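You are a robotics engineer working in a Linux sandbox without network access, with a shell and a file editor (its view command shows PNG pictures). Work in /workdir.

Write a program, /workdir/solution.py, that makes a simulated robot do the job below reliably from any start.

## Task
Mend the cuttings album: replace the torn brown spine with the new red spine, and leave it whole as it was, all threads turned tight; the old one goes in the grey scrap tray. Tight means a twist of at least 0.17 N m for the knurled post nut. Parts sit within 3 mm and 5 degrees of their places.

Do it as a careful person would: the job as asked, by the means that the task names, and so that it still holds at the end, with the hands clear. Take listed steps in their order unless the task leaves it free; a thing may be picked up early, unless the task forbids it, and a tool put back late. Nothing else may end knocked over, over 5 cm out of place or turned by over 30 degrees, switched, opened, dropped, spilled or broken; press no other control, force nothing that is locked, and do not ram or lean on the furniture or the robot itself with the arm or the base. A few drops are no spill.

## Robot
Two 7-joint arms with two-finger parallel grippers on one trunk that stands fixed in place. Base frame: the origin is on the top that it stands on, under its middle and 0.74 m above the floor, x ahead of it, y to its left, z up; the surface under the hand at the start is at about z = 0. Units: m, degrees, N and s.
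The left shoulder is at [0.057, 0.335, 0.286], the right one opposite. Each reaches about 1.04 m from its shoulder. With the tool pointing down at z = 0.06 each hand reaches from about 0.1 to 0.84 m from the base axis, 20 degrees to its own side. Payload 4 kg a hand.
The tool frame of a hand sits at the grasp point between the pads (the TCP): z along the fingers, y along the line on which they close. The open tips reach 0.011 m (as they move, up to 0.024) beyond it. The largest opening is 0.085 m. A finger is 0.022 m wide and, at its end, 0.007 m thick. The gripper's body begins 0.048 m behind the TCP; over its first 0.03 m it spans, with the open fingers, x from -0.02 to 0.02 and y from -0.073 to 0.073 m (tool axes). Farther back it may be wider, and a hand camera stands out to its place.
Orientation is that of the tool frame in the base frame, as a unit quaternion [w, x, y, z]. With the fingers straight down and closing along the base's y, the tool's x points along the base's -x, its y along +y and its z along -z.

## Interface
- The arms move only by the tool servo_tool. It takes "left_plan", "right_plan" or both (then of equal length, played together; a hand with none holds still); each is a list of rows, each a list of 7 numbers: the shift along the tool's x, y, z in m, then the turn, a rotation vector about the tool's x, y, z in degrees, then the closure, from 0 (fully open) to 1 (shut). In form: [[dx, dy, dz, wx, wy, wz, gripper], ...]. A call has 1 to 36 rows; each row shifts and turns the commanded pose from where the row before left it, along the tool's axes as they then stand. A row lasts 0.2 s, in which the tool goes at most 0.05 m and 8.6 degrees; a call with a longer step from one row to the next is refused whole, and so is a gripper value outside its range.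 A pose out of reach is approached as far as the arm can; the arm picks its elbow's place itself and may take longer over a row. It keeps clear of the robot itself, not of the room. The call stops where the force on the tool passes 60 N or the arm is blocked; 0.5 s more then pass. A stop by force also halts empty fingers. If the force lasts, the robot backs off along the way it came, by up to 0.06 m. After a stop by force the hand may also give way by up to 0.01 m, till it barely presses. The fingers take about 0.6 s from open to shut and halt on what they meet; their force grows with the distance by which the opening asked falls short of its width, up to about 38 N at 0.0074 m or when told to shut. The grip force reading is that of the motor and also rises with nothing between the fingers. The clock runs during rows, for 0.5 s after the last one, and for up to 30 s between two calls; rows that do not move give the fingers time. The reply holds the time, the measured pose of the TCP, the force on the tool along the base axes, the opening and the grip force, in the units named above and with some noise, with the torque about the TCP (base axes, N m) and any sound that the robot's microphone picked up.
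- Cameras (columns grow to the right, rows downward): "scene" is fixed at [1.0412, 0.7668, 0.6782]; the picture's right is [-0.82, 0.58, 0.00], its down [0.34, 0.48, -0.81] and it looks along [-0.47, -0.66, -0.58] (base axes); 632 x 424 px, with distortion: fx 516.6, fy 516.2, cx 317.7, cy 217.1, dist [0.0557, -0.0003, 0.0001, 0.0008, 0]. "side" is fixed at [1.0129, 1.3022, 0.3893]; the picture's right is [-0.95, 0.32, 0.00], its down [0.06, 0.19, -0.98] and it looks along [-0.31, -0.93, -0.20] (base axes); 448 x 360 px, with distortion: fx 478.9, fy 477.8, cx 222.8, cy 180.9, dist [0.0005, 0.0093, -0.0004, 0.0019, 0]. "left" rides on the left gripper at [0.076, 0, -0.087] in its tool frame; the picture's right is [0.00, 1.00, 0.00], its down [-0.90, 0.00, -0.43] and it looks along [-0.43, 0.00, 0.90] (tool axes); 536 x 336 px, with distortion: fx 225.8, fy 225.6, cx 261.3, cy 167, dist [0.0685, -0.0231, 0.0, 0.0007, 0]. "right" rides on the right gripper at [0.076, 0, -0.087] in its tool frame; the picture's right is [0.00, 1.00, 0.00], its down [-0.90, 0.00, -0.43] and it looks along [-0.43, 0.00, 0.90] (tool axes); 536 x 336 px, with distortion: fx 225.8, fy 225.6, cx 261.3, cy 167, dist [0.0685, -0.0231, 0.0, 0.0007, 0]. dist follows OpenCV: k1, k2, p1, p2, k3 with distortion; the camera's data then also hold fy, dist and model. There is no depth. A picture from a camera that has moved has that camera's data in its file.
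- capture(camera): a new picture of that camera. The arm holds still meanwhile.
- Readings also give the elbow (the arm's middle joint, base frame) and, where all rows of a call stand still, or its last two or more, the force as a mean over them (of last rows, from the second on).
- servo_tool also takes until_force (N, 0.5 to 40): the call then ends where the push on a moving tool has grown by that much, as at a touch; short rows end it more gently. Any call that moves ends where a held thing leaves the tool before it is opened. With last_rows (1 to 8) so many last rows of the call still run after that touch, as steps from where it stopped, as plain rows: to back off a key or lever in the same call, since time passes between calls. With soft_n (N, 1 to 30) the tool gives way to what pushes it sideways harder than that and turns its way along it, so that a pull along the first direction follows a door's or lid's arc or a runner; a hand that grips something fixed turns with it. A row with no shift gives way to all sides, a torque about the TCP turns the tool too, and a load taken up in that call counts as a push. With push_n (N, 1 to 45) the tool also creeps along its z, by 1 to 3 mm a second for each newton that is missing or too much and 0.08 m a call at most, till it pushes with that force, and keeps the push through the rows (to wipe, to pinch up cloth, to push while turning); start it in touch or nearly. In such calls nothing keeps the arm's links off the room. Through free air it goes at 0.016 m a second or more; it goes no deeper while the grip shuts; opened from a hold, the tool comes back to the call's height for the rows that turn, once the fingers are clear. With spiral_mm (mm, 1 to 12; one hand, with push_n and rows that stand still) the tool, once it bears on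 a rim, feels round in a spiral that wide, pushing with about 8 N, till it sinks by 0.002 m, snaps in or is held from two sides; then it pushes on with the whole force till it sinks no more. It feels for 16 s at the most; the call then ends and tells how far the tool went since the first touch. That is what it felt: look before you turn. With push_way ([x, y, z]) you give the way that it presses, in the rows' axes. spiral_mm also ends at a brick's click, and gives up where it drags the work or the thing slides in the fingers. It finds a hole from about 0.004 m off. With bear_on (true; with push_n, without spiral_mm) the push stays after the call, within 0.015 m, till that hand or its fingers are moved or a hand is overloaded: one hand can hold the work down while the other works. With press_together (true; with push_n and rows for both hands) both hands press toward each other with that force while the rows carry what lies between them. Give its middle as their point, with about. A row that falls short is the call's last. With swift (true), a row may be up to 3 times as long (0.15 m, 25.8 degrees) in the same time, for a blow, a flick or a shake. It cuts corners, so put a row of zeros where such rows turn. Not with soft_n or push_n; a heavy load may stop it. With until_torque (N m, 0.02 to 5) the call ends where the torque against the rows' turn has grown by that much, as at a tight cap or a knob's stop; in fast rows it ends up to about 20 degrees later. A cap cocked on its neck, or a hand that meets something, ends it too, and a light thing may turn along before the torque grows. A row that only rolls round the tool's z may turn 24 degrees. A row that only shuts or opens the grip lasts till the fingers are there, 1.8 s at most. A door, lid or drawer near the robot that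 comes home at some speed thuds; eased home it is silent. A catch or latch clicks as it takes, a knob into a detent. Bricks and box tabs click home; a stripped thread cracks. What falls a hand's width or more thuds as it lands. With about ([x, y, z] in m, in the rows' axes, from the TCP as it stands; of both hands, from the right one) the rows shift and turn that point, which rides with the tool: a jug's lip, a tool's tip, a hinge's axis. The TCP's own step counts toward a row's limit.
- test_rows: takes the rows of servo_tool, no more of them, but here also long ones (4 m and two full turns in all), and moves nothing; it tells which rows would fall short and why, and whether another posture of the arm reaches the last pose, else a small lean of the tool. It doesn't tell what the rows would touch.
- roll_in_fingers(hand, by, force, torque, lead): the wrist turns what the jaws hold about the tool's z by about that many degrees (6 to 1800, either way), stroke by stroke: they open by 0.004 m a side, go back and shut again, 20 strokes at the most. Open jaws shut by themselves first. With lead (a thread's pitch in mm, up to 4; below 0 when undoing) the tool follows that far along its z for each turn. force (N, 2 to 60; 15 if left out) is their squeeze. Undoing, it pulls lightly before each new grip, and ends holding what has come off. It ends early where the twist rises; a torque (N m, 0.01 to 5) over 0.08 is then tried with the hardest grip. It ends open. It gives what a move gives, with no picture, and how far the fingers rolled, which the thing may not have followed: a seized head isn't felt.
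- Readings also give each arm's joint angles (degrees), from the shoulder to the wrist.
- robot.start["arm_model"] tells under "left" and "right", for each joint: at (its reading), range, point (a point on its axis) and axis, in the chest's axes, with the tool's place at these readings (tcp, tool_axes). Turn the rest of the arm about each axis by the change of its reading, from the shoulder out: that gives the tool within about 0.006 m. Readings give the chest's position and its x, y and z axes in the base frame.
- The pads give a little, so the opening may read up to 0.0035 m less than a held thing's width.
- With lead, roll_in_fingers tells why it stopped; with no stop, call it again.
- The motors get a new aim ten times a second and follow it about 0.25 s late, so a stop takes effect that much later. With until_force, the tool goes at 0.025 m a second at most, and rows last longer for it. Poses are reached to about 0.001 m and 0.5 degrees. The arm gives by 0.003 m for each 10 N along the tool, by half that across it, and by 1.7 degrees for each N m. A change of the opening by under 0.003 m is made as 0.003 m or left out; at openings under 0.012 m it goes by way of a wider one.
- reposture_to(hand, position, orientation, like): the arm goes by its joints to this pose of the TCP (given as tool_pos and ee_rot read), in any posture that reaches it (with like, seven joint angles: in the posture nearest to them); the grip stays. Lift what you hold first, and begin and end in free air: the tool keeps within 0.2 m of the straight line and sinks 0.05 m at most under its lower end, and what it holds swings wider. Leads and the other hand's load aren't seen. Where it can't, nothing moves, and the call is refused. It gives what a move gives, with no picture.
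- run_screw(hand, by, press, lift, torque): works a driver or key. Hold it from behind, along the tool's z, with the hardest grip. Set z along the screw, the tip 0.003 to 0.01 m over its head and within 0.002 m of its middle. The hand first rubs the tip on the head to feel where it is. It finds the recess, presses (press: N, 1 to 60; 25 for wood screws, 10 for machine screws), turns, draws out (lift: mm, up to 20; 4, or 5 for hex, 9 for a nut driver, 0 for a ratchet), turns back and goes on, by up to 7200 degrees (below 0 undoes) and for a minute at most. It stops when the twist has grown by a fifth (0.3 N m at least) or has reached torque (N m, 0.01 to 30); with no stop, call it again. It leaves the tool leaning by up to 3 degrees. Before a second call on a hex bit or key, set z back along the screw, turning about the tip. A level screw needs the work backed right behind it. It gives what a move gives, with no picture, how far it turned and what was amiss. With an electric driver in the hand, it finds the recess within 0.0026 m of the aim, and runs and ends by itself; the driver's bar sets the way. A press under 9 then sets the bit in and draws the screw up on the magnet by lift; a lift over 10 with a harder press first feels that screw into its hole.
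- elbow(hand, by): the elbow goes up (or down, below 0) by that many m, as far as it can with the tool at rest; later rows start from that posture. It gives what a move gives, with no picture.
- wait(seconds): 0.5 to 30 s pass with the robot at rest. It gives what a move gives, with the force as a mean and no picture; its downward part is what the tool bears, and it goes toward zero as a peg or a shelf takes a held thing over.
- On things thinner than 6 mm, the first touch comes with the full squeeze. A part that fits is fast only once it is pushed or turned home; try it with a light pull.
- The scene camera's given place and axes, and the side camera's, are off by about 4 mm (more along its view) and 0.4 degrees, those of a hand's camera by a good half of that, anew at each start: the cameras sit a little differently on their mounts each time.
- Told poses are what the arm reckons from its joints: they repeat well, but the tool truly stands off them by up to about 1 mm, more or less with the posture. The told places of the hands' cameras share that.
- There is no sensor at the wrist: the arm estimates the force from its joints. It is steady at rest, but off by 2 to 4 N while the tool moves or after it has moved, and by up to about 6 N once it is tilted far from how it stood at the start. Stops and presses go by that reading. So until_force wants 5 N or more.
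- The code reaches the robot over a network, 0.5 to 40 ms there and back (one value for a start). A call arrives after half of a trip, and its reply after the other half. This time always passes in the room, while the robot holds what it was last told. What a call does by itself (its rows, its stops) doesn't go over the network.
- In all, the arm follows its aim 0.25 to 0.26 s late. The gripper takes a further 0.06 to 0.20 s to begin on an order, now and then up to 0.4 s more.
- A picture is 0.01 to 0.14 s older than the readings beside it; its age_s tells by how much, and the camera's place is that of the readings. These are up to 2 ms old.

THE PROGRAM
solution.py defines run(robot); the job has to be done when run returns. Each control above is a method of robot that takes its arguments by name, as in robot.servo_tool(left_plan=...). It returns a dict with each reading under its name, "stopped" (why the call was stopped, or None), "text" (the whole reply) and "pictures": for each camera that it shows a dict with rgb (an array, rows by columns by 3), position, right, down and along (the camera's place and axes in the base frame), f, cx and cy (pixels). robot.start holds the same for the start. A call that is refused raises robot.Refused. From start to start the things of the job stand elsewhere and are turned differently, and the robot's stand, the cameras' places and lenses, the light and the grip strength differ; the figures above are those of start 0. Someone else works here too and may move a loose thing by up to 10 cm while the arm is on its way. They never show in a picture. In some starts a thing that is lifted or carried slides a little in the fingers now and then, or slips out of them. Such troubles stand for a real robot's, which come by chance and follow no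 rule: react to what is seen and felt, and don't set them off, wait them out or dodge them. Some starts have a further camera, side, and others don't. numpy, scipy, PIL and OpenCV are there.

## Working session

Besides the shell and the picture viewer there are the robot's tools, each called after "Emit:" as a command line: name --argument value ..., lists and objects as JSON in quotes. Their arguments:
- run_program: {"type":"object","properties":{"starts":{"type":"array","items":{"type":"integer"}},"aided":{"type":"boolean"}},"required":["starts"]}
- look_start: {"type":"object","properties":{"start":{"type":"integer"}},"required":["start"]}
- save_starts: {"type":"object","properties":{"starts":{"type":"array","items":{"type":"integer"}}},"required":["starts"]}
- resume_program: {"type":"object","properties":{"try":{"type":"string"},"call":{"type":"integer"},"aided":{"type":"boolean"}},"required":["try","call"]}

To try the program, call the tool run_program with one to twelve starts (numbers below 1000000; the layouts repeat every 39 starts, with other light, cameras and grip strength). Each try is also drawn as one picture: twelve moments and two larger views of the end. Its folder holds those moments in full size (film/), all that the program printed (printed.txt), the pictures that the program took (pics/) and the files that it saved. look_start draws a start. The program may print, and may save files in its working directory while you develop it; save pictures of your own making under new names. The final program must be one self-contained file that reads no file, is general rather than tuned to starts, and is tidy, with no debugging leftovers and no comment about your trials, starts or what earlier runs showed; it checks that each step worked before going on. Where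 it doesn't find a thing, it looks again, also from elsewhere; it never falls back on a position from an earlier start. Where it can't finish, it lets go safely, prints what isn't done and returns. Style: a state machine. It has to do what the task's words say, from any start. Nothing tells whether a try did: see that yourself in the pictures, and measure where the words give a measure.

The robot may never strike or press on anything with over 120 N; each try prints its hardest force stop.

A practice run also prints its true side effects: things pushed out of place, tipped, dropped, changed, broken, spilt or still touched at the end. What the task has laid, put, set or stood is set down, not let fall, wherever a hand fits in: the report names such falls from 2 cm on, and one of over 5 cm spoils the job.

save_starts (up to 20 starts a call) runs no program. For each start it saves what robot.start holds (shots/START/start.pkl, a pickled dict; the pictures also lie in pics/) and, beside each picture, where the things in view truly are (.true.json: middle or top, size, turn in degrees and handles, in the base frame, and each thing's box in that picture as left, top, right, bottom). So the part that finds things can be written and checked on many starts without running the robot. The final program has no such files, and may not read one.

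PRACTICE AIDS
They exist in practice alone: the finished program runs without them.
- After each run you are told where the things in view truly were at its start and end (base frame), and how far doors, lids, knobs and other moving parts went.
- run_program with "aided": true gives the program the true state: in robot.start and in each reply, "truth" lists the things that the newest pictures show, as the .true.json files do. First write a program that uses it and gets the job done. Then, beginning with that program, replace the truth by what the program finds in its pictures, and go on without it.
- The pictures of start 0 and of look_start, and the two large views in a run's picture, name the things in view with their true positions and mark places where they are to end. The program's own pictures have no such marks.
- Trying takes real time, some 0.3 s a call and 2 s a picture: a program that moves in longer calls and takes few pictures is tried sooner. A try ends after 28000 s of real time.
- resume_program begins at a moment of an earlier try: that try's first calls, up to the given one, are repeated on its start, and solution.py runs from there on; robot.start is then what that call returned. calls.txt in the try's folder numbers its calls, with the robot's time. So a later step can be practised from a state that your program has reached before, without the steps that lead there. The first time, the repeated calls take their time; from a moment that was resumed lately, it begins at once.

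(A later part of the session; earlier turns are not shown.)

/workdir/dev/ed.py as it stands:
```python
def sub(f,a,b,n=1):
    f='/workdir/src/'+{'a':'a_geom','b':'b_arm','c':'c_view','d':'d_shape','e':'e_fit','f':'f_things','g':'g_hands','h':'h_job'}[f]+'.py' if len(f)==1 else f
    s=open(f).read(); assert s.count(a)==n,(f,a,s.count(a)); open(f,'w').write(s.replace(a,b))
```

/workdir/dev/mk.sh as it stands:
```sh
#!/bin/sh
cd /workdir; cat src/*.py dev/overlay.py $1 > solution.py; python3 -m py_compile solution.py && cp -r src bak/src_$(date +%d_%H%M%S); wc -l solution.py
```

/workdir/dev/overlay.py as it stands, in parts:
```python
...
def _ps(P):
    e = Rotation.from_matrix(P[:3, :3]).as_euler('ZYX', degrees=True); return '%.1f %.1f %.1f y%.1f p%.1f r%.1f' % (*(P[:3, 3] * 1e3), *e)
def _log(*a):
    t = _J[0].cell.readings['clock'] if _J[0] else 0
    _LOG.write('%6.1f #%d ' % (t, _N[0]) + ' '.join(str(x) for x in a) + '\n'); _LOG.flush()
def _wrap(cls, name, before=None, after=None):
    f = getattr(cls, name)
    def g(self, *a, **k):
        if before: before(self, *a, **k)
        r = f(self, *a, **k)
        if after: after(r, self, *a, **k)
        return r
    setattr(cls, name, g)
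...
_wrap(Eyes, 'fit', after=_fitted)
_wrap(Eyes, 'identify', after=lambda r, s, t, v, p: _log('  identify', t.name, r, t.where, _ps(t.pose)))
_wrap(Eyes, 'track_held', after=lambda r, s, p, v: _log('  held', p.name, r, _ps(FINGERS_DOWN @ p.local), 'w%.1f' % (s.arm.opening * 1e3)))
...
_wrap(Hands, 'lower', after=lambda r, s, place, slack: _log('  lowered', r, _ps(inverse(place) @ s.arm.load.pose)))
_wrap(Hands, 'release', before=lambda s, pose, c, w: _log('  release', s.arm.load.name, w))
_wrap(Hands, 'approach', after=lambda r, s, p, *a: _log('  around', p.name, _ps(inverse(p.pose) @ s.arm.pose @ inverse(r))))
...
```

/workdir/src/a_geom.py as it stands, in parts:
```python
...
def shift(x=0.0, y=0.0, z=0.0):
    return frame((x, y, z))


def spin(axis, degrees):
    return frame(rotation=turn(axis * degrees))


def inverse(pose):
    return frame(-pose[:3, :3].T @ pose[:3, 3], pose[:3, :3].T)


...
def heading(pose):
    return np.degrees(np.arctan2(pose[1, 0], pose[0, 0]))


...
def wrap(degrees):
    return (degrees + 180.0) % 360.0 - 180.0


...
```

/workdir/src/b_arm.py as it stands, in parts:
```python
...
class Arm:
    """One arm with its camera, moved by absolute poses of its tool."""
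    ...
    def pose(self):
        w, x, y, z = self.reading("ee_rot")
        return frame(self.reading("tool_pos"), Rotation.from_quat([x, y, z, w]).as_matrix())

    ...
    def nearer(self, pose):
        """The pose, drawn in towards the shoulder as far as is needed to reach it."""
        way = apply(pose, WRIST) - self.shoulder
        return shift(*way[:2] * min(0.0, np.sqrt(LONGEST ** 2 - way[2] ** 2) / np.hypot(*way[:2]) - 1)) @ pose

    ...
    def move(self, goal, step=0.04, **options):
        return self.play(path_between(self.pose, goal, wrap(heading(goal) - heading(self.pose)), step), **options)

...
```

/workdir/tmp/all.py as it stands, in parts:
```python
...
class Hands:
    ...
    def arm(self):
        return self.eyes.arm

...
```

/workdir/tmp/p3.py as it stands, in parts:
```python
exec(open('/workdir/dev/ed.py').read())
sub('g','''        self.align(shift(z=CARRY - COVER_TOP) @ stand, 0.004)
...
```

```bash
cd /workdir; cat > dev/flip.py <<'E'


# ================================================================ dev: practise recovery of overturned spines
_RNG = [None]; _MODE = [None]; _DROPS = collections.Counter()
def _lifting(self, part, grasp):
    if _RNG[0] is None: _RNG[0] = np.random.default_rng(int(abs(self.album.pose[:3].sum()) * 1e7))
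    _MODE[0] = None
    if part.shape.height > 0.02 and not part.overturned and _DROPS[part] < (3 if part is self.eyes.new else 1):
        _MODE[0] = _RNG[0].random()
_wrap(Hands, 'lift', before=_lifting)
_play = Arm.play
def _dropping(self, poses, **o):
    r, m = _RNG[0], _MODE[0]
    if self.load and m and len(poses) > 1 and not o and self.pose[2, 3] > 0.1 and (np.hypot(*(poses[-1][:2, 3] - self.pose[:2, 3])) > 0.015 or abs(wrap(heading(poses[-1]) - heading(self.pose))) > 15) and r.random() < 0.7:
        k = r.integers(1, len(poses))
        _MODE[0] = None; part, asked = self.load, self.asked; _DROPS[part] += 1
        _play(self, list(poses[:k])); back = self.pose
        roll = r.choice([-45, 45, 45, 35])
        try: self.move(self.nearer(part.pose @ spin(X, roll) @ inverse(part.local)))
        except Trouble: pass
        _log('  DROP', part.name, 'in album frame', _ps(inverse(_J[0].eyes.album.pose) @ part.pose))
        self.load = None; self.asked = 0.085; _play(self, [self.pose]); self.move(shift(z=0.03) @ back)
        self.asked = asked; self.load = part; _play(self, [self.pose])
        return _play(self, list(poses[k:]), **o)
    return _play(self, poses, **o)
Arm.play = _dropping
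E
python3 - <<'E'
exec(open('/workdir/dev/ed.py').read())
sub('/workdir/dev/overlay.py',"_wrap(Hands, 'release', before=lambda s, pose, c, w: _log('  release', s.arm.load.name, w))","_wrap(Hands, 'release', before=lambda s, pose, c, w, *a: _log('  release', s.arm.load.name, w))\n_wrap(Hands, 'turn_over', before=lambda s: _log('  TURN_OVER', _ps(s.source)), after=lambda r, s: _log('  turned', s.arm.side))")
sub('/workdir/dev/overlay.py',"_log('  identify', t.name, r, t.where, _ps(t.pose))","_log('  identify', t.name, r, t.where, _ps(t.pose), 'cpu%.0f' % time.process_time())")
E
sh dev/mk.sh dev/flip.py
```

```text
1527 solution.py
```

Emit:
run_program --starts '[62,63,66,59,68,72,74,75]' --aided true

```text
start 62: the program ran to its end; ended at 1282 s after 594 calls; force stops 0; side effects: none; picture: runs/018_start62/film.png
truly, at the start (base frame, m): green album block middle [0.621, -0.099, 0.03], turned 83.0 degrees; new red spine middle [0.479, 0.249, 0.007], turned 104.0 degrees; packing strip middle [0.687, -0.107, 0.043], turned 83.0 degrees; brass clamp bar middle [0.687, -0.107, 0.05], turned 83.0 degrees; knurled post nut middle [0.678, -0.181, 0.059], turned 83.0 degrees; knurled post nut middle [0.695, -0.032, 0.059], turned 83.0 degrees; torn brown spine middle [0.688, -0.107, 0.023], turned 83.0 degrees; grey scrap tray top [0.507, -0.429, 0.004], turned 80.0 degrees; album leaflet middle [0.26, -0.01, 0.133], turned 71.0 degrees; spine rest middle [0.521, 0.238, 0.018], turned 104.0 degrees; grey scrap tray middle [0.507, -0.429, 0.015], turned 80.0 degrees; small yellow t-shirt middle [0.302, -0.603, 0.043], its own corners (two of the hem, then the upper outer ends) [[0.364, -0.615, 0.007], [0.285, -0.628, 0.007], [0.278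, -0.535, 0.026], [0.357, -0.66, 0.006]], the middle of its top edge [0.211, -0.549, 0.006], 15% lying open; small linen hamper middle [0.305, -0.602, 0.045], turned 90.0 degrees
truly, at the end (base frame, m): green album block middle [0.621, -0.099, 0.03], turned 83.0 degrees; new red spine middle [0.479, 0.249, 0.007], turned 104.0 degrees; packing strip middle [0.626, -0.099, 0.035], turned 83.0 degrees; brass clamp bar middle [0.556, -0.092, 0.036], turned 83.0 degrees; knurled post nut middle [0.584, -0.18, 0.037], turned 83.0 degrees; knurled post nut middle [0.599, -0.011, 0.037], turned 69.0 degrees; torn brown spine middle [0.531, -0.163, 0.022], turned 83.0 degrees; grey scrap tray top [0.507, -0.429, 0.004], turned 80.0 degrees; white patch lead middle [0.394, 0.46, 0.003]; white patch plug middle [0.281, 0.478, 0.007], turned 90.0 degrees; white patch plug middle [0.281, 0.444, 0.007], turned 90.0 degrees; red patch plug middle [0.281, 0.417, 0.007], turned 90.0 degrees; red patch lead middle [0.394, 0.399, 0.003]; red patch plug middle [0.281, 0.383, 0.007], turned 90.0 degrees; album leaflet middle [0.26, -0.01, 0.133], turned 71.0 degrees; grey scrap tray middle [0.507, -0.429, 0.015], turned 80.0 degrees
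626 Trouble while putting the brown spine in the tray: the brown spine slipped out of the fingers.
730 Trouble while clearing the hand after trouble: the brown spine is nowhere to be seen.
830 Trouble while clearing the hand after trouble: the brown spine is nowhere to be seen.
945 Trouble while clearing the hand after trouble: the brown spine is nowhere to be seen.
1060 Trouble while clearing the hand after trouble: the brown spine is nowhere to be seen.
1154 Trouble while clearing the hand after trouble: the brown spine is nowhere to be seen.
1266 Trouble while clearing the hand after trouble: the brown spine is nowhere to be seen.
1266 Not done: putting the brown spine in the tray; fitting the red spine; putting the packing strip back; putting the clamp bar back; turning the post nuts tight; checking the finished album.

start 63: the program ran to its end; ended at 1503 s after 722 calls; force stops 0; side effects: none; picture: runs/018_start63/film.png
truly, at the start (base frame, m): green album block middle [0.584, 0.109, 0.03], turned 107.0 degrees; new red spine middle [0.474, 0.449, 0.026], turned 89.0 degrees; packing strip middle [0.648, 0.128, 0.043], turned 107.0 degrees; brass clamp bar middle [0.648, 0.128, 0.05], turned 107.0 degrees; knurled post nut middle [0.669, 0.056, 0.059], turned 107.0 degrees; knurled post nut middle [0.626, 0.2, 0.059], turned 107.0 degrees; torn brown spine middle [0.649, 0.128, 0.023], turned 107.0 degrees; grey scrap tray top [0.532, -0.209, 0.004], turned 79.0 degrees; album leaflet middle [0.246, 0.033, 0.133], turned 74.0 degrees; spine rest middle [0.473, 0.449, 0.018], turned 89.0 degrees; grey scrap tray middle [0.532, -0.209, 0.015], turned 79.0 degrees; blue patch plug middle [0.519, 0.289, -0.143], turned 90.0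 degrees; blue patch plug middle [0.519, 0.255, -0.143], turned 90.0 degrees; yellow patch plug middle [0.519, 0.317, -0.143], turned 90.0 degrees; red patch lead middle [0.394, 0.6, 0.003]; yellow patch plug middle [0.519, 0.351, -0.143], turned 90.0 degrees
truly, at the end (base frame, m): green album block middle [0.585, 0.108, 0.03], turned 107.0 degrees; new red spine middle [0.649, 0.128, 0.023], turned 107.0 degrees; packing strip middle [0.648, 0.127, 0.043], turned 107.0 degrees; brass clamp bar middle [0.648, 0.127, 0.05], turned 108.0 degrees; knurled post nut middle [0.67, 0.055, 0.059], turned -65.0 degrees; knurled post nut middle [0.626, 0.199, 0.059], turned -11.0 degrees; torn brown spine middle [0.531, -0.209, 0.021], turned 79.0 degrees; grey scrap tray top [0.532, -0.209, 0.004], turned 79.0 degrees; small yellow t-shirt middle [0.302, -0.403, 0.043], its own corners (two of the hem, then the upper outer ends) [[0.365, -0.415, 0.007], [0.286, -0.427, 0.007], [0.279, -0.335, 0.026], [0.357, -0.46, 0.006]], the middle of its top edge [0.211, -0.349, 0.006], 15% lying open; small linen hamper middle [0.305, -0.402, 0.045], turned 90.0 degrees; spine rest middle [0.473, 0.449, 0.018], turned 89.0 degrees; red patch plug middle [0.281, 0.583, 0.007], turned 90.0 degrees; red patch lead middle [0.394, 0.6, 0.003]; red patch plug middle [0.281, 0.617, 0.007], turned 90.0 degrees; white patch plug middle [0.281, 0.644, 0.007], turned 90.0 degrees; white patch lead middle [0.394, 0.66, 0.003]
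608 Trouble while putting the brown spine in the tray: the brown spine slipped out of the fingers.
745 Trouble while fitting the red spine: the red spine slipped out of the fingers.
831 Trouble while fitting the red spine: the red spine slipped out of the fingers.
881 Trouble while fitting the red spine: the red spine slipped out of the fingers.
1503 The album is mended.

start 66: the program ran to its end; ended at 1517 s after 715 calls; force stops 0; side effects: none; picture: runs/018_start66/film.png
truly, at the start (base frame, m): green album block middle [0.516, 0.115, 0.03], turned 106.0 degrees; new red spine middle [0.501, 0.44, 0.026], turned 122.0 degrees; packing strip middle [0.579, 0.133, 0.043], turned 106.0 degrees; brass clamp bar middle [0.579, 0.133, 0.05], turned 106.0 degrees; knurled post nut middle [0.599, 0.061, 0.059], turned 106.0 degrees; knurled post nut middle [0.559, 0.205, 0.059], turned 106.0 degrees; torn brown spine middle [0.581, 0.134, 0.023], turned 106.0 degrees; grey scrap tray top [0.558, -0.22, 0.004], turned 101.0 degrees; album leaflet middle [0.253, 0.088, 0.133], turned 88.0 degrees; grey scrap tray middle [0.558, -0.22, 0.015], turned 101.0 degrees; spine rest middle [0.5, 0.439, 0.018], turned 122.0 degrees; small yellow t-shirt middle [0.302, -0.403, 0.043], its own corners (two of the hem, then the upper outer ends) [[0.365, -0.415, 0.007], [0.286, -0.427, 0.007], [0.279, -0.335, 0.026], [0.357, -0.46, 0.006]], the middle of its top edge [0.211, -0.349, 0.006], 15% lying open; small linen hamper middle [0.305, -0.402, 0.045], turned 90.0 degrees
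truly, at the end (base frame, m): green album block middle [0.516, 0.115, 0.03], turned 106.0 degrees; new red spine middle [0.525, 0.251, 0.022], turned 24.0 degrees; packing strip middle [0.523, 0.114, 0.035], turned 106.0 degrees; brass clamp bar middle [0.453, 0.096, 0.036], turned 106.0 degrees; knurled post nut middle [0.511, 0.024, 0.037], turned 105.0 degrees; knurled post nut middle [0.463, 0.188, 0.037], turned 104.0 degrees; torn brown spine middle [0.55, -0.224, 0.008], turned -80.0 degrees; grey scrap tray top [0.558, -0.22, 0.004], turned 101.0 degrees; small yellow t-shirt middle [0.302, -0.403, 0.043], its own corners (two of the hem, then the upper outer ends) [[0.365, -0.415, 0.007], [0.286, -0.427, 0.007], [0.279, -0.335, 0.026], [0.357, -0.46, 0.006]], the middle of its top edge [0.211, -0.349, 0.006], 15% lying open; small linen hamper middle [0.305, -0.402, 0.045], turned 90.0 degrees; red patch plug middle [0.281, 0.583, 0.007], turned 90.0 degrees; red patch lead middle [0.394, 0.6, 0.003]; spine rest middle [0.499, 0.439, 0.018], turned 122.0 degrees; red patch plug middle [0.281, 0.617, 0.007], turned 90.0 degrees; white patch plug middle [0.281, 0.644, 0.007], turned 90.0 degrees; white patch lead middle [0.394, 0.66, 0.003]
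613 Trouble while putting the brown spine in the tray: the brown spine slipped out of the fingers.
708 Trouble while putting the brown spine in the tray: the tray does not stay where it was seen.
826 Trouble while fitting the red spine: the red spine slipped out of the fingers.
890 Trouble while fitting the red spine: the red spine slipped out of the fingers.
965 Trouble while clearing the hand after trouble: the red spine is nowhere to be seen.
1054 Trouble while clearing the hand after trouble: the red spine is nowhere to be seen.
1214 Trouble while clearing the hand after trouble: the red spine is nowhere to be seen.
1392 Trouble while clearing the hand after trouble: the red spine is nowhere to be seen.
1504 Trouble while clearing the hand after trouble: the red spine is nowhere to be seen.
1504 Not done: fitting the red spine; putting the packing strip back; putting the clamp bar back; turning the post nuts tight; checking the finished album.

start 59: the program ran to its end; ended at 1723 s after 915 calls; force stops 0; side effects: none; picture: runs/018_start59/film.png
truly, at the start (base frame, m): green album block middle [0.55, 0.007, 0.03], turned 111.0 degrees; new red spine middle [0.504, 0.305, 0.026], turned 72.0 degrees; packing strip middle [0.611, 0.031, 0.043], turned 111.0 degrees; brass clamp bar middle [0.611, 0.031, 0.05], turned 111.0 degrees; knurled post nut middle [0.639, -0.039, 0.059], turned 111.0 degrees; knurled post nut middle [0.584, 0.1, 0.059], turned 111.0 degrees; torn brown spine middle [0.613, 0.031, 0.023], turned 111.0 degrees; grey scrap tray top [0.557, -0.33, 0.004], turned 93.0 degrees; spine rest middle [0.502, 0.306, 0.018], turned 72.0 degrees; grey scrap tray middle [0.557, -0.33, 0.015], turned 93.0 degrees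; album leaflet middle [0.184, 0.001, 0.133], turned 82.0 degrees; small yellow t-shirt middle [0.302, -0.503, 0.043], its own corners (two of the hem, then the upper outer ends) [[0.364, -0.515, 0.007], [0.285, -0.528, 0.007], [0.278, -0.435, 0.026], [0.357, -0.56, 0.006]], the middle of its top edge [0.211, -0.449, 0.006], 15% lying open
truly, at the end (base frame, m): green album block middle [0.549, 0.006, 0.03], turned 112.0 degrees; new red spine middle [0.612, 0.031, 0.023], turned 112.0 degrees; packing strip middle [0.611, 0.031, 0.043], turned 112.0 degrees; brass clamp bar middle [0.61, 0.031, 0.05], turned 112.0 degrees; knurled post nut middle [0.638, -0.039, 0.059], turned -25.0 degrees; knurled post nut middle [0.583, 0.1, 0.059], turned -8.0 degrees; torn brown spine middle [0.561, -0.337, 0.008], turned 93.0 degrees; grey scrap tray top [0.557, -0.33, 0.004], turned 93.0 degrees; red patch lead middle [0.394, 0.499, 0.003]; red patch plug middle [0.281, 0.483, 0.007], turned 90.0 degrees; red patch plug middle [0.281, 0.517, 0.007], turned 90.0 degrees; white patch plug middle [0.281, 0.544, 0.007], turned 90.0 degrees; white patch lead middle [0.394, 0.56, 0.003]; white patch plug middle [0.281, 0.578, 0.007], turned 90.0 degrees; small yellow t-shirt middle [0.302, -0.503, 0.043], its own corners (two of the hem, then the upper outer ends) [[0.364, -0.515, 0.007], [0.285, -0.528, 0.007], [0.278, -0.435, 0.026], [0.357, -0.56, 0.006]], the middle of its top edge [0.211, -0.449, 0.006], 15% lying open; small linen hamper middle [0.305, -0.502, 0.045], turned 90.0 degrees
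truly, parts that move: blue mailer right front ear turns from 90 (shut) to 0 (open) degrees: -0 at the start, -0 to -0 on the way, -0 at the end
633 Trouble while putting the brown spine in the tray: the brown spine slipped out of the fingers.
731 Trouble while putting the brown spine in the tray: the brown spine slipped out of the fingers.
856 Trouble while fitting the red spine: the red spine slipped out of the fingers.
910 Trouble while fitting the red spine: the red spine slipped out of the fingers.
966 Trouble while fitting the red spine: the red spine slipped out of the fingers.
1723 The album is mended.

start 68: the program ran to its end; ended at 1409 s after 599 calls; force stops 0; side effects: none; picture: runs/018_start68/film.png
truly, at the start (base frame, m): green album block middle [0.459, 0.018, 0.03], turned 65.0 degrees; new red spine middle [0.535, 0.31, 0.004], turned 74.0 degrees; packing strip middle [0.519, -0.009, 0.043], turned 65.0 degrees; brass clamp bar middle [0.519, -0.009, 0.05], turned 65.0 degrees; knurled post nut middle [0.487, -0.077, 0.059], turned 65.0 degrees; knurled post nut middle [0.55, 0.059, 0.059], turned 65.0 degrees; torn brown spine middle [0.52, -0.01, 0.023], turned 65.0 degrees; grey scrap tray top [0.441, -0.345, 0.004], turned 91.0 degrees; spine rest middle [0.414, 0.317, 0.018], turned 98.0 degrees; album leaflet middle [0.192, 0.049, 0.133], turned 91.0 degrees; grey scrap tray middle [0.441, -0.345, 0.015], turned 91.0 degrees; small yellow t-shirt middle [0.252, -0.503, 0.043], its own corners (two of the hem, then the upper outer ends) [[0.314, -0.515, 0.007], [0.235, -0.528, 0.007], [0.228, -0.435, 0.026], [0.307, -0.56, 0.006]], the middle of its top edge [0.161, -0.449, 0.006], 15% lying open
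truly, at the end (base frame, m): green album block middle [0.459, 0.018, 0.03], turned 65.0 degrees; new red spine middle [0.535, 0.31, 0.004], turned 74.0 degrees; packing strip middle [0.463, 0.017, 0.035], turned 65.0 degrees; brass clamp bar middle [0.401, 0.045, 0.036], turned 65.0 degrees; knurled post nut middle [0.397, -0.047, 0.037], turned 65.0 degrees; knurled post nut middle [0.469, 0.107, 0.037], turned 50.0 degrees; torn brown spine middle [0.384, -0.196, 0.022], turned 95.0 degrees; grey scrap tray top [0.441, -0.345, 0.004], turned 91.0 degrees; red patch lead middle [0.344, 0.499, 0.003]; white patch lead middle [0.344, 0.56, 0.003]; red patch plug middle [0.231, 0.517, 0.007], turned 90.0 degrees; red patch plug middle [0.231, 0.483, 0.007], turned 90.0 degrees; white patch plug middle [0.231, 0.544, 0.007], turned 90.0 degrees; white patch plug middle [0.231, 0.578, 0.007], turned 90.0 degrees; grey scrap tray middle [0.441, -0.345, 0.015], turned 91.0 degrees; small yellow t-shirt middle [0.252, -0.503, 0.043], its own corners (two of the hem, then the upper outer ends) [[0.314, -0.515, 0.007], [0.235, -0.528, 0.007], [0.228, -0.435, 0.026], [0.307, -0.56, 0.006]], the middle of its top edge [0.161, -0.449, 0.006], 15% lying open
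632 Trouble while putting the brown spine in the tray: the brown spine slipped out of the fingers.
754 Trouble while clearing the hand after trouble: the brown spine is nowhere to be seen.
881 Trouble while clearing the hand after trouble: the brown spine is nowhere to be seen.
1012 Trouble while clearing the hand after trouble: the brown spine is nowhere to be seen.
1146 Trouble while clearing the hand after trouble: the brown spine is nowhere to be seen.
1270 Trouble while clearing the hand after trouble: the brown spine is nowhere to be seen.
1392 Trouble while clearing the hand after trouble: the brown spine is nowhere to be seen.
1392 Not done: putting the brown spine in the tray; fitting the red spine; putting the packing strip back; putting the clamp bar back; turning the post nuts tight; checking the finished album.

start 72: the program ran to its end; ended at 1207 s after 664 calls; force stops 0; side effects: none; picture: runs/018_start72/film.png
truly, at the start (base frame, m): green album block middle [0.503, 0.017, 0.03], turned 66.0 degrees; new red spine middle [0.534, 0.411, 0.007], turned -90.0 degrees; packing strip middle [0.563, -0.01, 0.043], turned 66.0 degrees; brass clamp bar middle [0.563, -0.01, 0.05], turned 66.0 degrees; knurled post nut middle [0.533, -0.079, 0.059], turned 66.0 degrees; knurled post nut middle [0.594, 0.058, 0.059], turned 66.0 degrees; torn brown spine middle [0.565, -0.011, 0.023], turned 66.0 degrees; grey scrap tray top [0.511, -0.323, 0.004], turned 82.0 degrees; spine rest middle [0.479, 0.326, 0.018], turned 85.0 degrees; grey scrap tray middle [0.511, -0.323, 0.015], turned 82.0 degrees; album leaflet middle [0.184, -0.04, 0.133], turned 94.0 degrees; small yellow t-shirt middle [0.302, -0.503, 0.043], its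 own corners (two of the hem, then the upper outer ends) [[0.365, -0.515, 0.007], [0.286, -0.527, 0.007], [0.279, -0.435, 0.026], [0.357, -0.56, 0.006]], the middle of its top edge [0.211, -0.449, 0.006], 15% lying open; small linen hamper middle [0.305, -0.502, 0.045], turned 90.0 degrees; red patch lead middle [0.394, 0.5, 0.003]; red patch plug middle [0.281, 0.483, 0.007], turned 90.0 degrees
truly, at the end (base frame, m): green album block middle [0.503, 0.016, 0.03], turned 66.0 degrees; new red spine middle [0.626, 0.133, 0.042], turned 30.0 degrees; packing strip middle [0.507, 0.015, 0.035], turned 66.0 degrees; brass clamp bar middle [0.444, 0.043, 0.036], turned 66.0 degrees; knurled post nut middle [0.441, -0.05, 0.037], turned 65.0 degrees; knurled post nut middle [0.511, 0.106, 0.037], turned 50.0 degrees; torn brown spine middle [0.51, -0.324, 0.021], turned 82.0 degrees; grey scrap tray top [0.511, -0.323, 0.004], turned 82.0 degrees; red patch lead middle [0.394, 0.5, 0.003]; red patch plug middle [0.281, 0.517, 0.007], turned 90.0 degrees; red patch plug middle [0.281, 0.483, 0.007], turned 90.0 degrees; white patch plug middle [0.281, 0.544, 0.007], turned 90.0 degrees; white patch lead middle [0.394, 0.56, 0.003]; white patch plug middle [0.281, 0.578, 0.007], turned 90.0 degrees; small yellow t-shirt middle [0.302, -0.503, 0.043], its own corners (two of the hem, then the upper outer ends) [[0.365, -0.515, 0.007], [0.286, -0.527, 0.007], [0.279, -0.435, 0.026], [0.357, -0.56, 0.006]], the middle of its top edge [0.211, -0.449, 0.006], 15% lying open; album leaflet middle [0.184, -0.04, 0.133], turned 94.0 degrees
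truly, parts that move: blue mailer right front ear turns from 90 (shut) to 0 (open) degrees: -0 at the start, -0 to -0 on the way, -0 at the end
621 Trouble while putting the brown spine in the tray: the brown spine slipped out of the fingers.
786 Trouble while fitting the red spine: the red spine slipped out of the fingers.
881 Trouble while fitting the red spine: the left arm did not get through: it fell short.
solution.py:1456: UserWarning: Gimbal lock detected. Setting third angle to zero since it is not possible to uniquely determine all angles.
  if after: after(r, self, *a, **k)
915 Trouble while fitting the red spine: the left arm did not get through: it fell short.
988 Trouble while fitting the red spine: the left arm did not get through: it fell short.
1033 Trouble while fitting the red spine: the left arm did not get through: it fell short.
1074 Trouble while fitting the red spine: the left arm did not get through: it fell short.
1193 Trouble while fitting the red spine: the left arm did not get through: it fell short.
1193 Not done: fitting the red spine; putting the packing strip back; putting the clamp bar back; turning the post nuts tight; checking the finished album.

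start 74: the program ran to its end; ended at 1818 s after 955 calls; force stops 0; side effects: none; picture: runs/018_start74/film.png
truly, at the start (base frame, m): green album block middle [0.436, 0.006, 0.03], turned 88.0 degrees; new red spine middle [0.529, 0.378, 0.026], turned -96.0 degrees; packing strip middle [0.501, 0.004, 0.043], turned 88.0 degrees; brass clamp bar middle [0.501, 0.004, 0.05], turned 88.0 degrees; knurled post nut middle [0.499, -0.071, 0.059], turned 88.0 degrees; knurled post nut middle [0.504, 0.079, 0.059], turned 88.0 degrees; torn brown spine middle [0.503, 0.004, 0.023], turned 88.0 degrees; grey scrap tray top [0.493, -0.328, 0.004], turned 93.0 degrees; grey scrap tray middle [0.493, -0.328, 0.015], turned 93.0 degrees; small yellow t-shirt middle [0.302, -0.503, 0.043], its own corners (two of the hem, then the upper outer ends) [[0.365, -0.515, 0.007], [0.286, -0.527, 0.007], [0.279, -0.435, 0.026], [0.357, -0.56, 0.006]], the middle of its top edge [0.211, -0.449, 0.006], 15% lying open; small linen hamper middle [0.305, -0.502, 0.045], turned 90.0 degrees; album leaflet middle [0.186, 0.049, 0.133], turned 95.0 degrees; spine rest middle [0.542, 0.338, 0.018], turned 91.0 degrees
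truly, at the end (base frame, m): green album block middle [0.435, 0.007, 0.03], turned 88.0 degrees; new red spine middle [0.503, 0.006, 0.023], turned 89.0 degrees; packing strip middle [0.502, 0.005, 0.043], turned 89.0 degrees; brass clamp bar middle [0.501, 0.005, 0.05], turned 88.0 degrees; knurled post nut middle [0.499, -0.069, 0.059], turned -34.0 degrees; knurled post nut middle [0.503, 0.081, 0.059], turned -32.0 degrees; torn brown spine middle [0.502, -0.33, 0.008], turned 94.0 degrees; grey scrap tray top [0.493, -0.328, 0.004], turned 93.0 degrees; red patch lead middle [0.394, 0.5, 0.003]; red patch plug middle [0.281, 0.483, 0.007], turned 90.0 degrees; red patch plug middle [0.281, 0.517, 0.007], turned 90.0 degrees; white patch plug middle [0.281, 0.544, 0.007], turned 90.0 degrees; white patch lead middle [0.394, 0.56, 0.003]; white patch plug middle [0.281, 0.578, 0.007], turned 90.0 degrees; small yellow t-shirt middle [0.302, -0.503, 0.043], its own corners (two of the hem, then the upper outer ends) [[0.365, -0.515, 0.007], [0.286, -0.527, 0.007], [0.279, -0.435, 0.026], [0.357, -0.56, 0.006]], the middle of its top edge [0.211, -0.449, 0.006], 15% lying open; small linen hamper middle [0.305, -0.502, 0.045], turned 90.0 degrees
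660 Trouble while fitting the red spine: the red spine slipped out of the fingers.
746 Trouble while fitting the red spine: the left arm did not get through: it fell short.
842 Trouble while fitting the red spine: the left arm did not get through: it fell short.
953 Trouble while fitting the red spine: the red spine slipped out of the fingers.
993 Trouble while fitting the red spine: the red spine slipped out of the fingers.
1083 Trouble while fitting the red spine: the red spine slipped out of the fingers.
1818 The album is mended.

start 75: the program ran to its end; ended at 1458 s after 656 calls; force stops 0; side effects: none; picture: runs/018_start75/film.png
truly, at the start (base frame, m): green album block middle [0.547, -0.004, 0.03], turned 82.0 degrees; new red spine middle [0.433, 0.348, 0.022], turned -99.0 degrees; packing strip middle [0.612, -0.013, 0.043], turned 82.0 degrees; brass clamp bar middle [0.612, -0.013, 0.05], turned 82.0 degrees; knurled post nut middle [0.601, -0.087, 0.059], turned 82.0 degrees; knurled post nut middle [0.623, 0.061, 0.059], turned 82.0 degrees; torn brown spine middle [0.614, -0.013, 0.023], turned 82.0 degrees; grey scrap tray top [0.501, -0.325, 0.004], turned 93.0 degrees; grey scrap tray middle [0.501, -0.325, 0.015], turned 93.0 degrees; album leaflet middle [0.182, -0.026, 0.133], turned 87.0 degrees; small yellow t-shirt middle [0.252, -0.503, 0.043], its own corners (two of the hem, then the upper outer ends) [[0.315, -0.515, 0.007], [0.236, -0.528, 0.007], [0.229, -0.435, 0.026], [0.307, -0.56, 0.006]], the middle of its top edge [0.161, -0.449, 0.006], 15% lying open; spine rest middle [0.46, 0.347, 0.018], turned 79.0 degrees; small linen hamper middle [0.255, -0.502, 0.045], turned 90.0 degrees
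truly, at the end (base frame, m): green album block middle [0.546, -0.005, 0.03], turned 82.0 degrees; new red spine middle [0.613, -0.015, 0.023], turned 82.0 degrees; packing strip middle [0.611, -0.015, 0.043], turned 82.0 degrees; brass clamp bar middle [0.611, -0.015, 0.05], turned 82.0 degrees; knurled post nut middle [0.601, -0.088, 0.059], turned -58.0 degrees; knurled post nut middle [0.622, 0.06, 0.059], turned -40.0 degrees; torn brown spine middle [0.505, -0.327, 0.008], turned 93.0 degrees; grey scrap tray top [0.501, -0.325, 0.004], turned 93.0 degrees; red patch lead middle [0.344, 0.5, 0.003]; white patch lead middle [0.344, 0.56, 0.003]; red patch plug middle [0.231, 0.483, 0.007], turned 90.0 degrees; red patch plug middle [0.231, 0.517, 0.007], turned 90.0 degrees; white patch plug middle [0.231, 0.544, 0.007], turned 90.0 degrees; white patch plug middle [0.231, 0.578, 0.007], turned 90.0 degrees; small yellow t-shirt middle [0.252, -0.503, 0.043], its own corners (two of the hem, then the upper outer ends) [[0.315, -0.515, 0.007], [0.236, -0.528, 0.007], [0.229, -0.435, 0.026], [0.307, -0.56, 0.006]], the middle of its top edge [0.161, -0.449, 0.006], 15% lying open; spine rest middle [0.459, 0.347, 0.018], turned 79.0 degrees
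626 Trouble while putting the brown spine in the tray: the brown spine slipped out of the fingers.
790 Trouble while fitting the red spine: the red spine slipped out of the fingers.
1458 The album is mended.
```

```bash
cd /workdir; for s in 59 63 72 74 75; do echo "== $s"; sed -n '/SCRAP_OLD/,/FIT_STRIP/p' runs/018_start$s/log.txt | grep -a -E "DROP|TURN|turned|PRINT|identify (red|brown)|lowered|SOUND" | cut -c1-140; done; grep -a -h repos runs/018*/moves.txt | cut -c1-150
```

```text
== 59
 629.3 #241   DROP brown spine in album frame -141.3 133.9 106.0 y-11.4 p-0.5 r45.3
 633.4 #244 PRINT Trouble while putting the brown spine in the tray: the brown spine slipped out of the fingers.
 657.8 #264   identify brown spine True loose 515.8 -156.8 46.8 y108.3 p0.2 r-36.2 cpu20
 680.4 #274   identify brown spine True loose 516.3 -156.9 47.0 y108.1 p-0.1 r-35.2 cpu33
 731.1 #303 PRINT Trouble while putting the brown spine in the tray: the brown spine slipped out of the fingers.
 757.1 #326   identify brown spine True loose 500.1 -176.0 47.1 y114.6 p-0.1 r-35.3 cpu49
 816.2 #361   lowered True -0.0 -0.1 -1.5 y0.5 p-0.4 r-0.2
 833.9 #375   identify red spine True loose 502.2 306.1 41.8 y71.8 p0.0 r1.8 cpu52
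 851.4 #390   DROP red spine in album frame 262.1 0.9 107.0 y-41.9 p-0.4 r44.6
 855.6 #393 PRINT Trouble while fitting the red spine: the red spine slipped out of the fingers.
 885.8 #418   identify red spine True loose 508.5 277.9 42.0 y71.0 p-0.1 r12.3 cpu53
 904.8 #433   DROP red spine in album frame 113.9 1.8 106.8 y-53.8 p-1.0 r-46.1
 909.8 #436 PRINT Trouble while fitting the red spine: the red spine slipped out of the fingers.
 935.4 #458   identify red spine True loose 587.3 146.1 45.6 y59.5 p14.5 r-32.9 cpu56
 962.8 #477   DROP red spine in album frame 157.0 24.6 105.0 y-66.3 p0.2 r27.5
 966.4 #480 PRINT Trouble while fitting the red spine: the red spine slipped out of the fingers.
 986.3 #500   identify red spine True loose 502.0 188.3 3.0 y46.5 p0.2 r-171.7 cpu59
 998.3 #510   identify red spine True loose 502.0 187.7 3.0 y46.9 p0.6 r-173.7 cpu60
1030.3 #530   TURN_OVER 501.8 187.7 3.0 y46.8 p0.6 r-174.3
1045.8 #541   lowered True 0.8 0.3 0.9 y-0.0 p0.2 r-0.3
1076.2 #563   turned left
1095.4 #580   lowered True -0.3 0.4 -0.0 y-0.2 p-0.0 r-0.0
1160.3 #636   lowered False 0.3 -1.0 26.6 y-0.4 p-0.3 r-0.2
1185.3 #668   lowered True 0.0 0.2 2.0 y0.1 p0.2 r-0.1
== 63
 603.5 #222   DROP brown spine in album frame -75.0 168.1 106.2 y-17.2 p0.2 r48.2
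 608.3 #225 PRINT Trouble while putting the brown spine in the tray: the brown spine slipped out of the fingers.
 631.0 #246   identify brown spine True loose 427.3 -9.4 -1.8 y84.1 p-0.7 r177.3 cpu6
 641.7 #255   identify brown spine True loose 427.6 -9.4 -1.6 y84.3 p-0.2 r-179.3 cpu7
 701.3 #295   lowered True -0.1 0.9 0.9 y0.2 p-0.6 r-0.3
 719.2 #309   identify red spine True loose 473.0 448.9 42.2 y89.1 p0.1 r1.8 cpu8
 740.6 #324   DROP red spine in album frame 87.0 67.4 105.9 y-3.5 p-0.1 r40.4
 744.6 #327 PRINT Trouble while fitting the red spine: the red spine slipped out of the fingers.
 771.0 #349   identify red spine True loose 564.8 192.4 26.4 y-67.9 p-0.6 r-165.5 cpu33
 803.1 #360   identify red spine True loose 554.8 188.7 55.7 y111.9 p0.1 r-20.3 cpu37
 826.2 #376   DROP red spine in album frame 57.3 44.0 105.2 y70.3 p-0.4 r-46.5
 830.7 #379 PRINT Trouble while fitting the red spine: the red spine slipped out of the fingers.
 858.9 #402   identify red spine True loose 590.9 185.2 59.4 y169.6 p2.9 r-19.5 cpu42
 876.2 #417   DROP red spine in album frame 64.7 34.2 104.4 y75.9 p-1.4 r32.6
 880.7 #420 PRINT Trouble while fitting the red spine: the red spine slipped out of the fingers.
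 906.6 #441   identify red spine True loose 599.1 146.3 53.3 y-171.0 p-4.9 r-34.3 cpu50
 945.0 #473   lowered True 0.4 -0.2 -1.2 y0.3 p-0.1 r0.4
 997.5 #528   lowered True 1.0 1.0 0.6 y0.1 p-0.1 r-0.1
== 72
 616.4 #239   DROP brown spine in album frame -63.2 -2.0 106.1 y4.8 p0.3 r-40.6
 620.9 #242 PRINT Trouble while putting the brown spine in the tray: the brown spine slipped out of the fingers.
 644.6 #265   identify brown spine True loose 618.0 -121.0 17.8 y47.1 p7.8 r174.6 cpu6
 657.3 #276   identify brown spine True loose 618.0 -121.0 17.7 y47.1 p8.2 r174.8 cpu8
 702.4 #309   lowered True -0.4 0.4 0.8 y0.1 p-0.3 r0.0
 720.2 #324   identify red spine True loose 545.9 410.9 18.8 y-90.2 p0.1 r-36.2 cpu24
 780.7 #358   DROP red spine in album frame 228.8 109.6 104.1 y-166.2 p-0.2 r34.2
 785.5 #361 PRINT Trouble while fitting the red spine: the red spine slipped out of the fingers.
 815.5 #388   identify red spine True loose 626.2 232.2 -1.7 y-95.9 p0.1 r-178.3 cpu28
 829.0 #399   identify red spine True loose 625.8 232.1 -1.5 y-96.0 p-0.2 r-178.9 cpu30
 854.7 #415   TURN_OVER 626.2 231.5 -1.4 y-96.1 p0.2 r-178.1
 879.2 #434   lowered True -2.3 -0.4 -0.1 y0.2 p0.0 r0.1
 881.4 #436 PRINT Trouble while fitting the red spine: the left arm did not get through: it fell short.
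 915.3 #461 PRINT Trouble while fitting the red spine: the left arm did not get through: it fell short.
 987.9 #509 PRINT Trouble while fitting the red spine: the left arm did not get through: it fell short.
1032.7 #541 PRINT Trouble while fitting the red spine: the left arm did not get through: it fell short.
1073.5 #572 PRINT Trouble while fitting the red spine: the left arm did not get through: it fell short.
1193.3 #657 PRINT Trouble while fitting the red spine: the left arm did not get through: it fell short.
1193.3 #657 PRINT Not done: fitting the red spine; putting the packing strip back; putting the clamp bar back; turning the post nuts tight; 
== 74
 612.6 #229   lowered True 0.4 -1.0 -3.0 y0.4 p0.1 r0.1
 627.4 #242   identify red spine True loose 528.4 377.8 42.3 y-96.0 p0.7 r8.5 cpu6
 654.9 #261   DROP red spine in album frame 339.0 -15.9 105.6 y171.7 p-0.6 r43.6
 660.3 #264 PRINT Trouble while fitting the red spine: the red spine slipped out of the fingers.
 689.3 #289   identify red spine True loose 436.3 345.4 -2.5 y-90.1 p-0.3 r180.0 cpu8
 700.9 #298   identify red spine True loose 437.7 345.0 -0.4 y-90.4 p0.4 r-179.4 cpu10
 727.1 #315   TURN_OVER 437.5 345.7 -0.2 y-90.1 p-0.4 r-179.2
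 745.7 #327 PRINT Trouble while fitting the red spine: the left arm did not get through: it fell short.
 765.8 #340   lowered True 0.5 -0.3 -2.1 y-0.0 p0.5 r-0.3
 798.2 #368   identify red spine True loose 438.1 347.8 -0.8 y-90.0 p-0.1 r-179.8 cpu13
 821.8 #383   TURN_OVER 438.6 348.6 -0.9 y-89.9 p-0.3 r-179.1
 841.5 #394 PRINT Trouble while fitting the red spine: the left arm did not get through: it fell short.
 883.4 #426   identify red spine True loose 398.7 310.7 17.3 y-88.6 p0.6 r-30.5 cpu15
 920.5 #453   lowered True 0.1 0.5 -0.3 y0.0 p0.6 r0.2
 949.4 #476   DROP red spine in album frame 19.1 7.5 106.2 y172.4 p-0.7 r34.3
 953.3 #479 PRINT Trouble while fitting the red spine: the red spine slipped out of the fingers.
 978.8 #499   identify red spine True park 499.9 23.5 67.5 y-97.9 p0.4 r4.6 cpu21
 993.2 #513 PRINT Trouble while fitting the red spine: the red spine slipped out of the fingers.
1018.5 #534   identify red spine True loose 506.3 16.5 51.6 y-106.0 p0.2 r-48.1 cpu30
1063.1 #564   lowered True 0.0 0.8 0.1 y-0.0 p-0.1 r0.2
1082.9 #582 PRINT Trouble while fitting the red spine: the red spine slipped out of the fingers.
1101.7 #602   identify red spine True loose 540.9 65.0 51.3 y-164.1 p-12.8 r85.8 cpu54
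1134.5 #612   identify red spine True loose 541.3 64.8 51.0 y-164.3 p-13.0 r85.8 cpu75
1170.6 #625   TURN_OVER 539.0 64.0 53.3 y-164.2 p-12.0 r86.1
1190.5 #640   lowered True 1.6 0.3 -0.1 y-0.0 p0.2 r0.2
1225.3 #666   turned right
1248.1 #684   lowered True 0.6 -0.1 -0.1 y-0.1 p-0.0 r-0.3
1298.4 #731   lowered True 0.8 0.2 -0.6 y0.1 p-0.3 r0.3
== 75
 622.0 #222   DROP brown spine in album frame -112.7 60.4 106.5 y4.4 p-1.1 r47.6
 626.3 #225 PRINT Trouble while putting the brown spine in the tray: the brown spine slipped out of the fingers.
 655.2 #249   identify brown spine True loose 521.3 -116.1 56.1 y85.2 p-2.0 r-24.2 cpu25
 682.0 #259   identify brown spine True loose 521.7 -116.0 56.1 y85.1 p-1.9 r-23.8 cpu43
 736.6 #289   lowered True -0.2 0.0 1.8 y0.3 p0.0 r0.0
 752.4 #302   identify red spine True loose 429.9 348.2 38.2 y-98.4 p-0.2 r16.8 cpu46
 784.2 #321   DROP red spine in album frame 201.0 140.4 105.7 y164.3 p-0.6 r42.2
 790.2 #324 PRINT Trouble while fitting the red spine: the red spine slipped out of the fingers.
 817.1 #348   identify red spine True loose 478.5 217.3 2.4 y-123.7 p-0.0 r171.3 cpu48
 844.6 #365   TURN_OVER 478.7 217.6 2.7 y-124.0 p0.7 r171.6
 866.5 #382   lowered True -2.1 -0.3 -0.5 y0.1 p0.3 r-0.0
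 894.1 #404   turned left
 925.6 #430   lowered True -0.3 -0.2 1.5 y0.1 p0.2 r-0.1
2 7.1 repos r n0 | 373.5 -269.1 330.0 y-48.7 p-0.1 r0.0 | e  | J [ 12   2   2 101   0  78 120] el [ 0.07 -0.33  0.71] F [-1.2, 0.5, 1.5] w85.1 []
2 7.5 repos l n0 | 466.8 279.2 329.7 y52.9 p-0.1 r0.1 | e  | J [  8  14   1  86   0  80 120] el [0.16 0.32 0.69] F [-1.0, 0.1, -0.6] w85.2 []
2 7.1 repos l n0 | 389.2 245.6 329.4 y45.8 p-0.2 r-0.1 | e  | J [  8   4  -7  98   1  78 119] el [0.09 0.33 0.71] F [-0.5, -0.5, 0.1] w85.1 []
```

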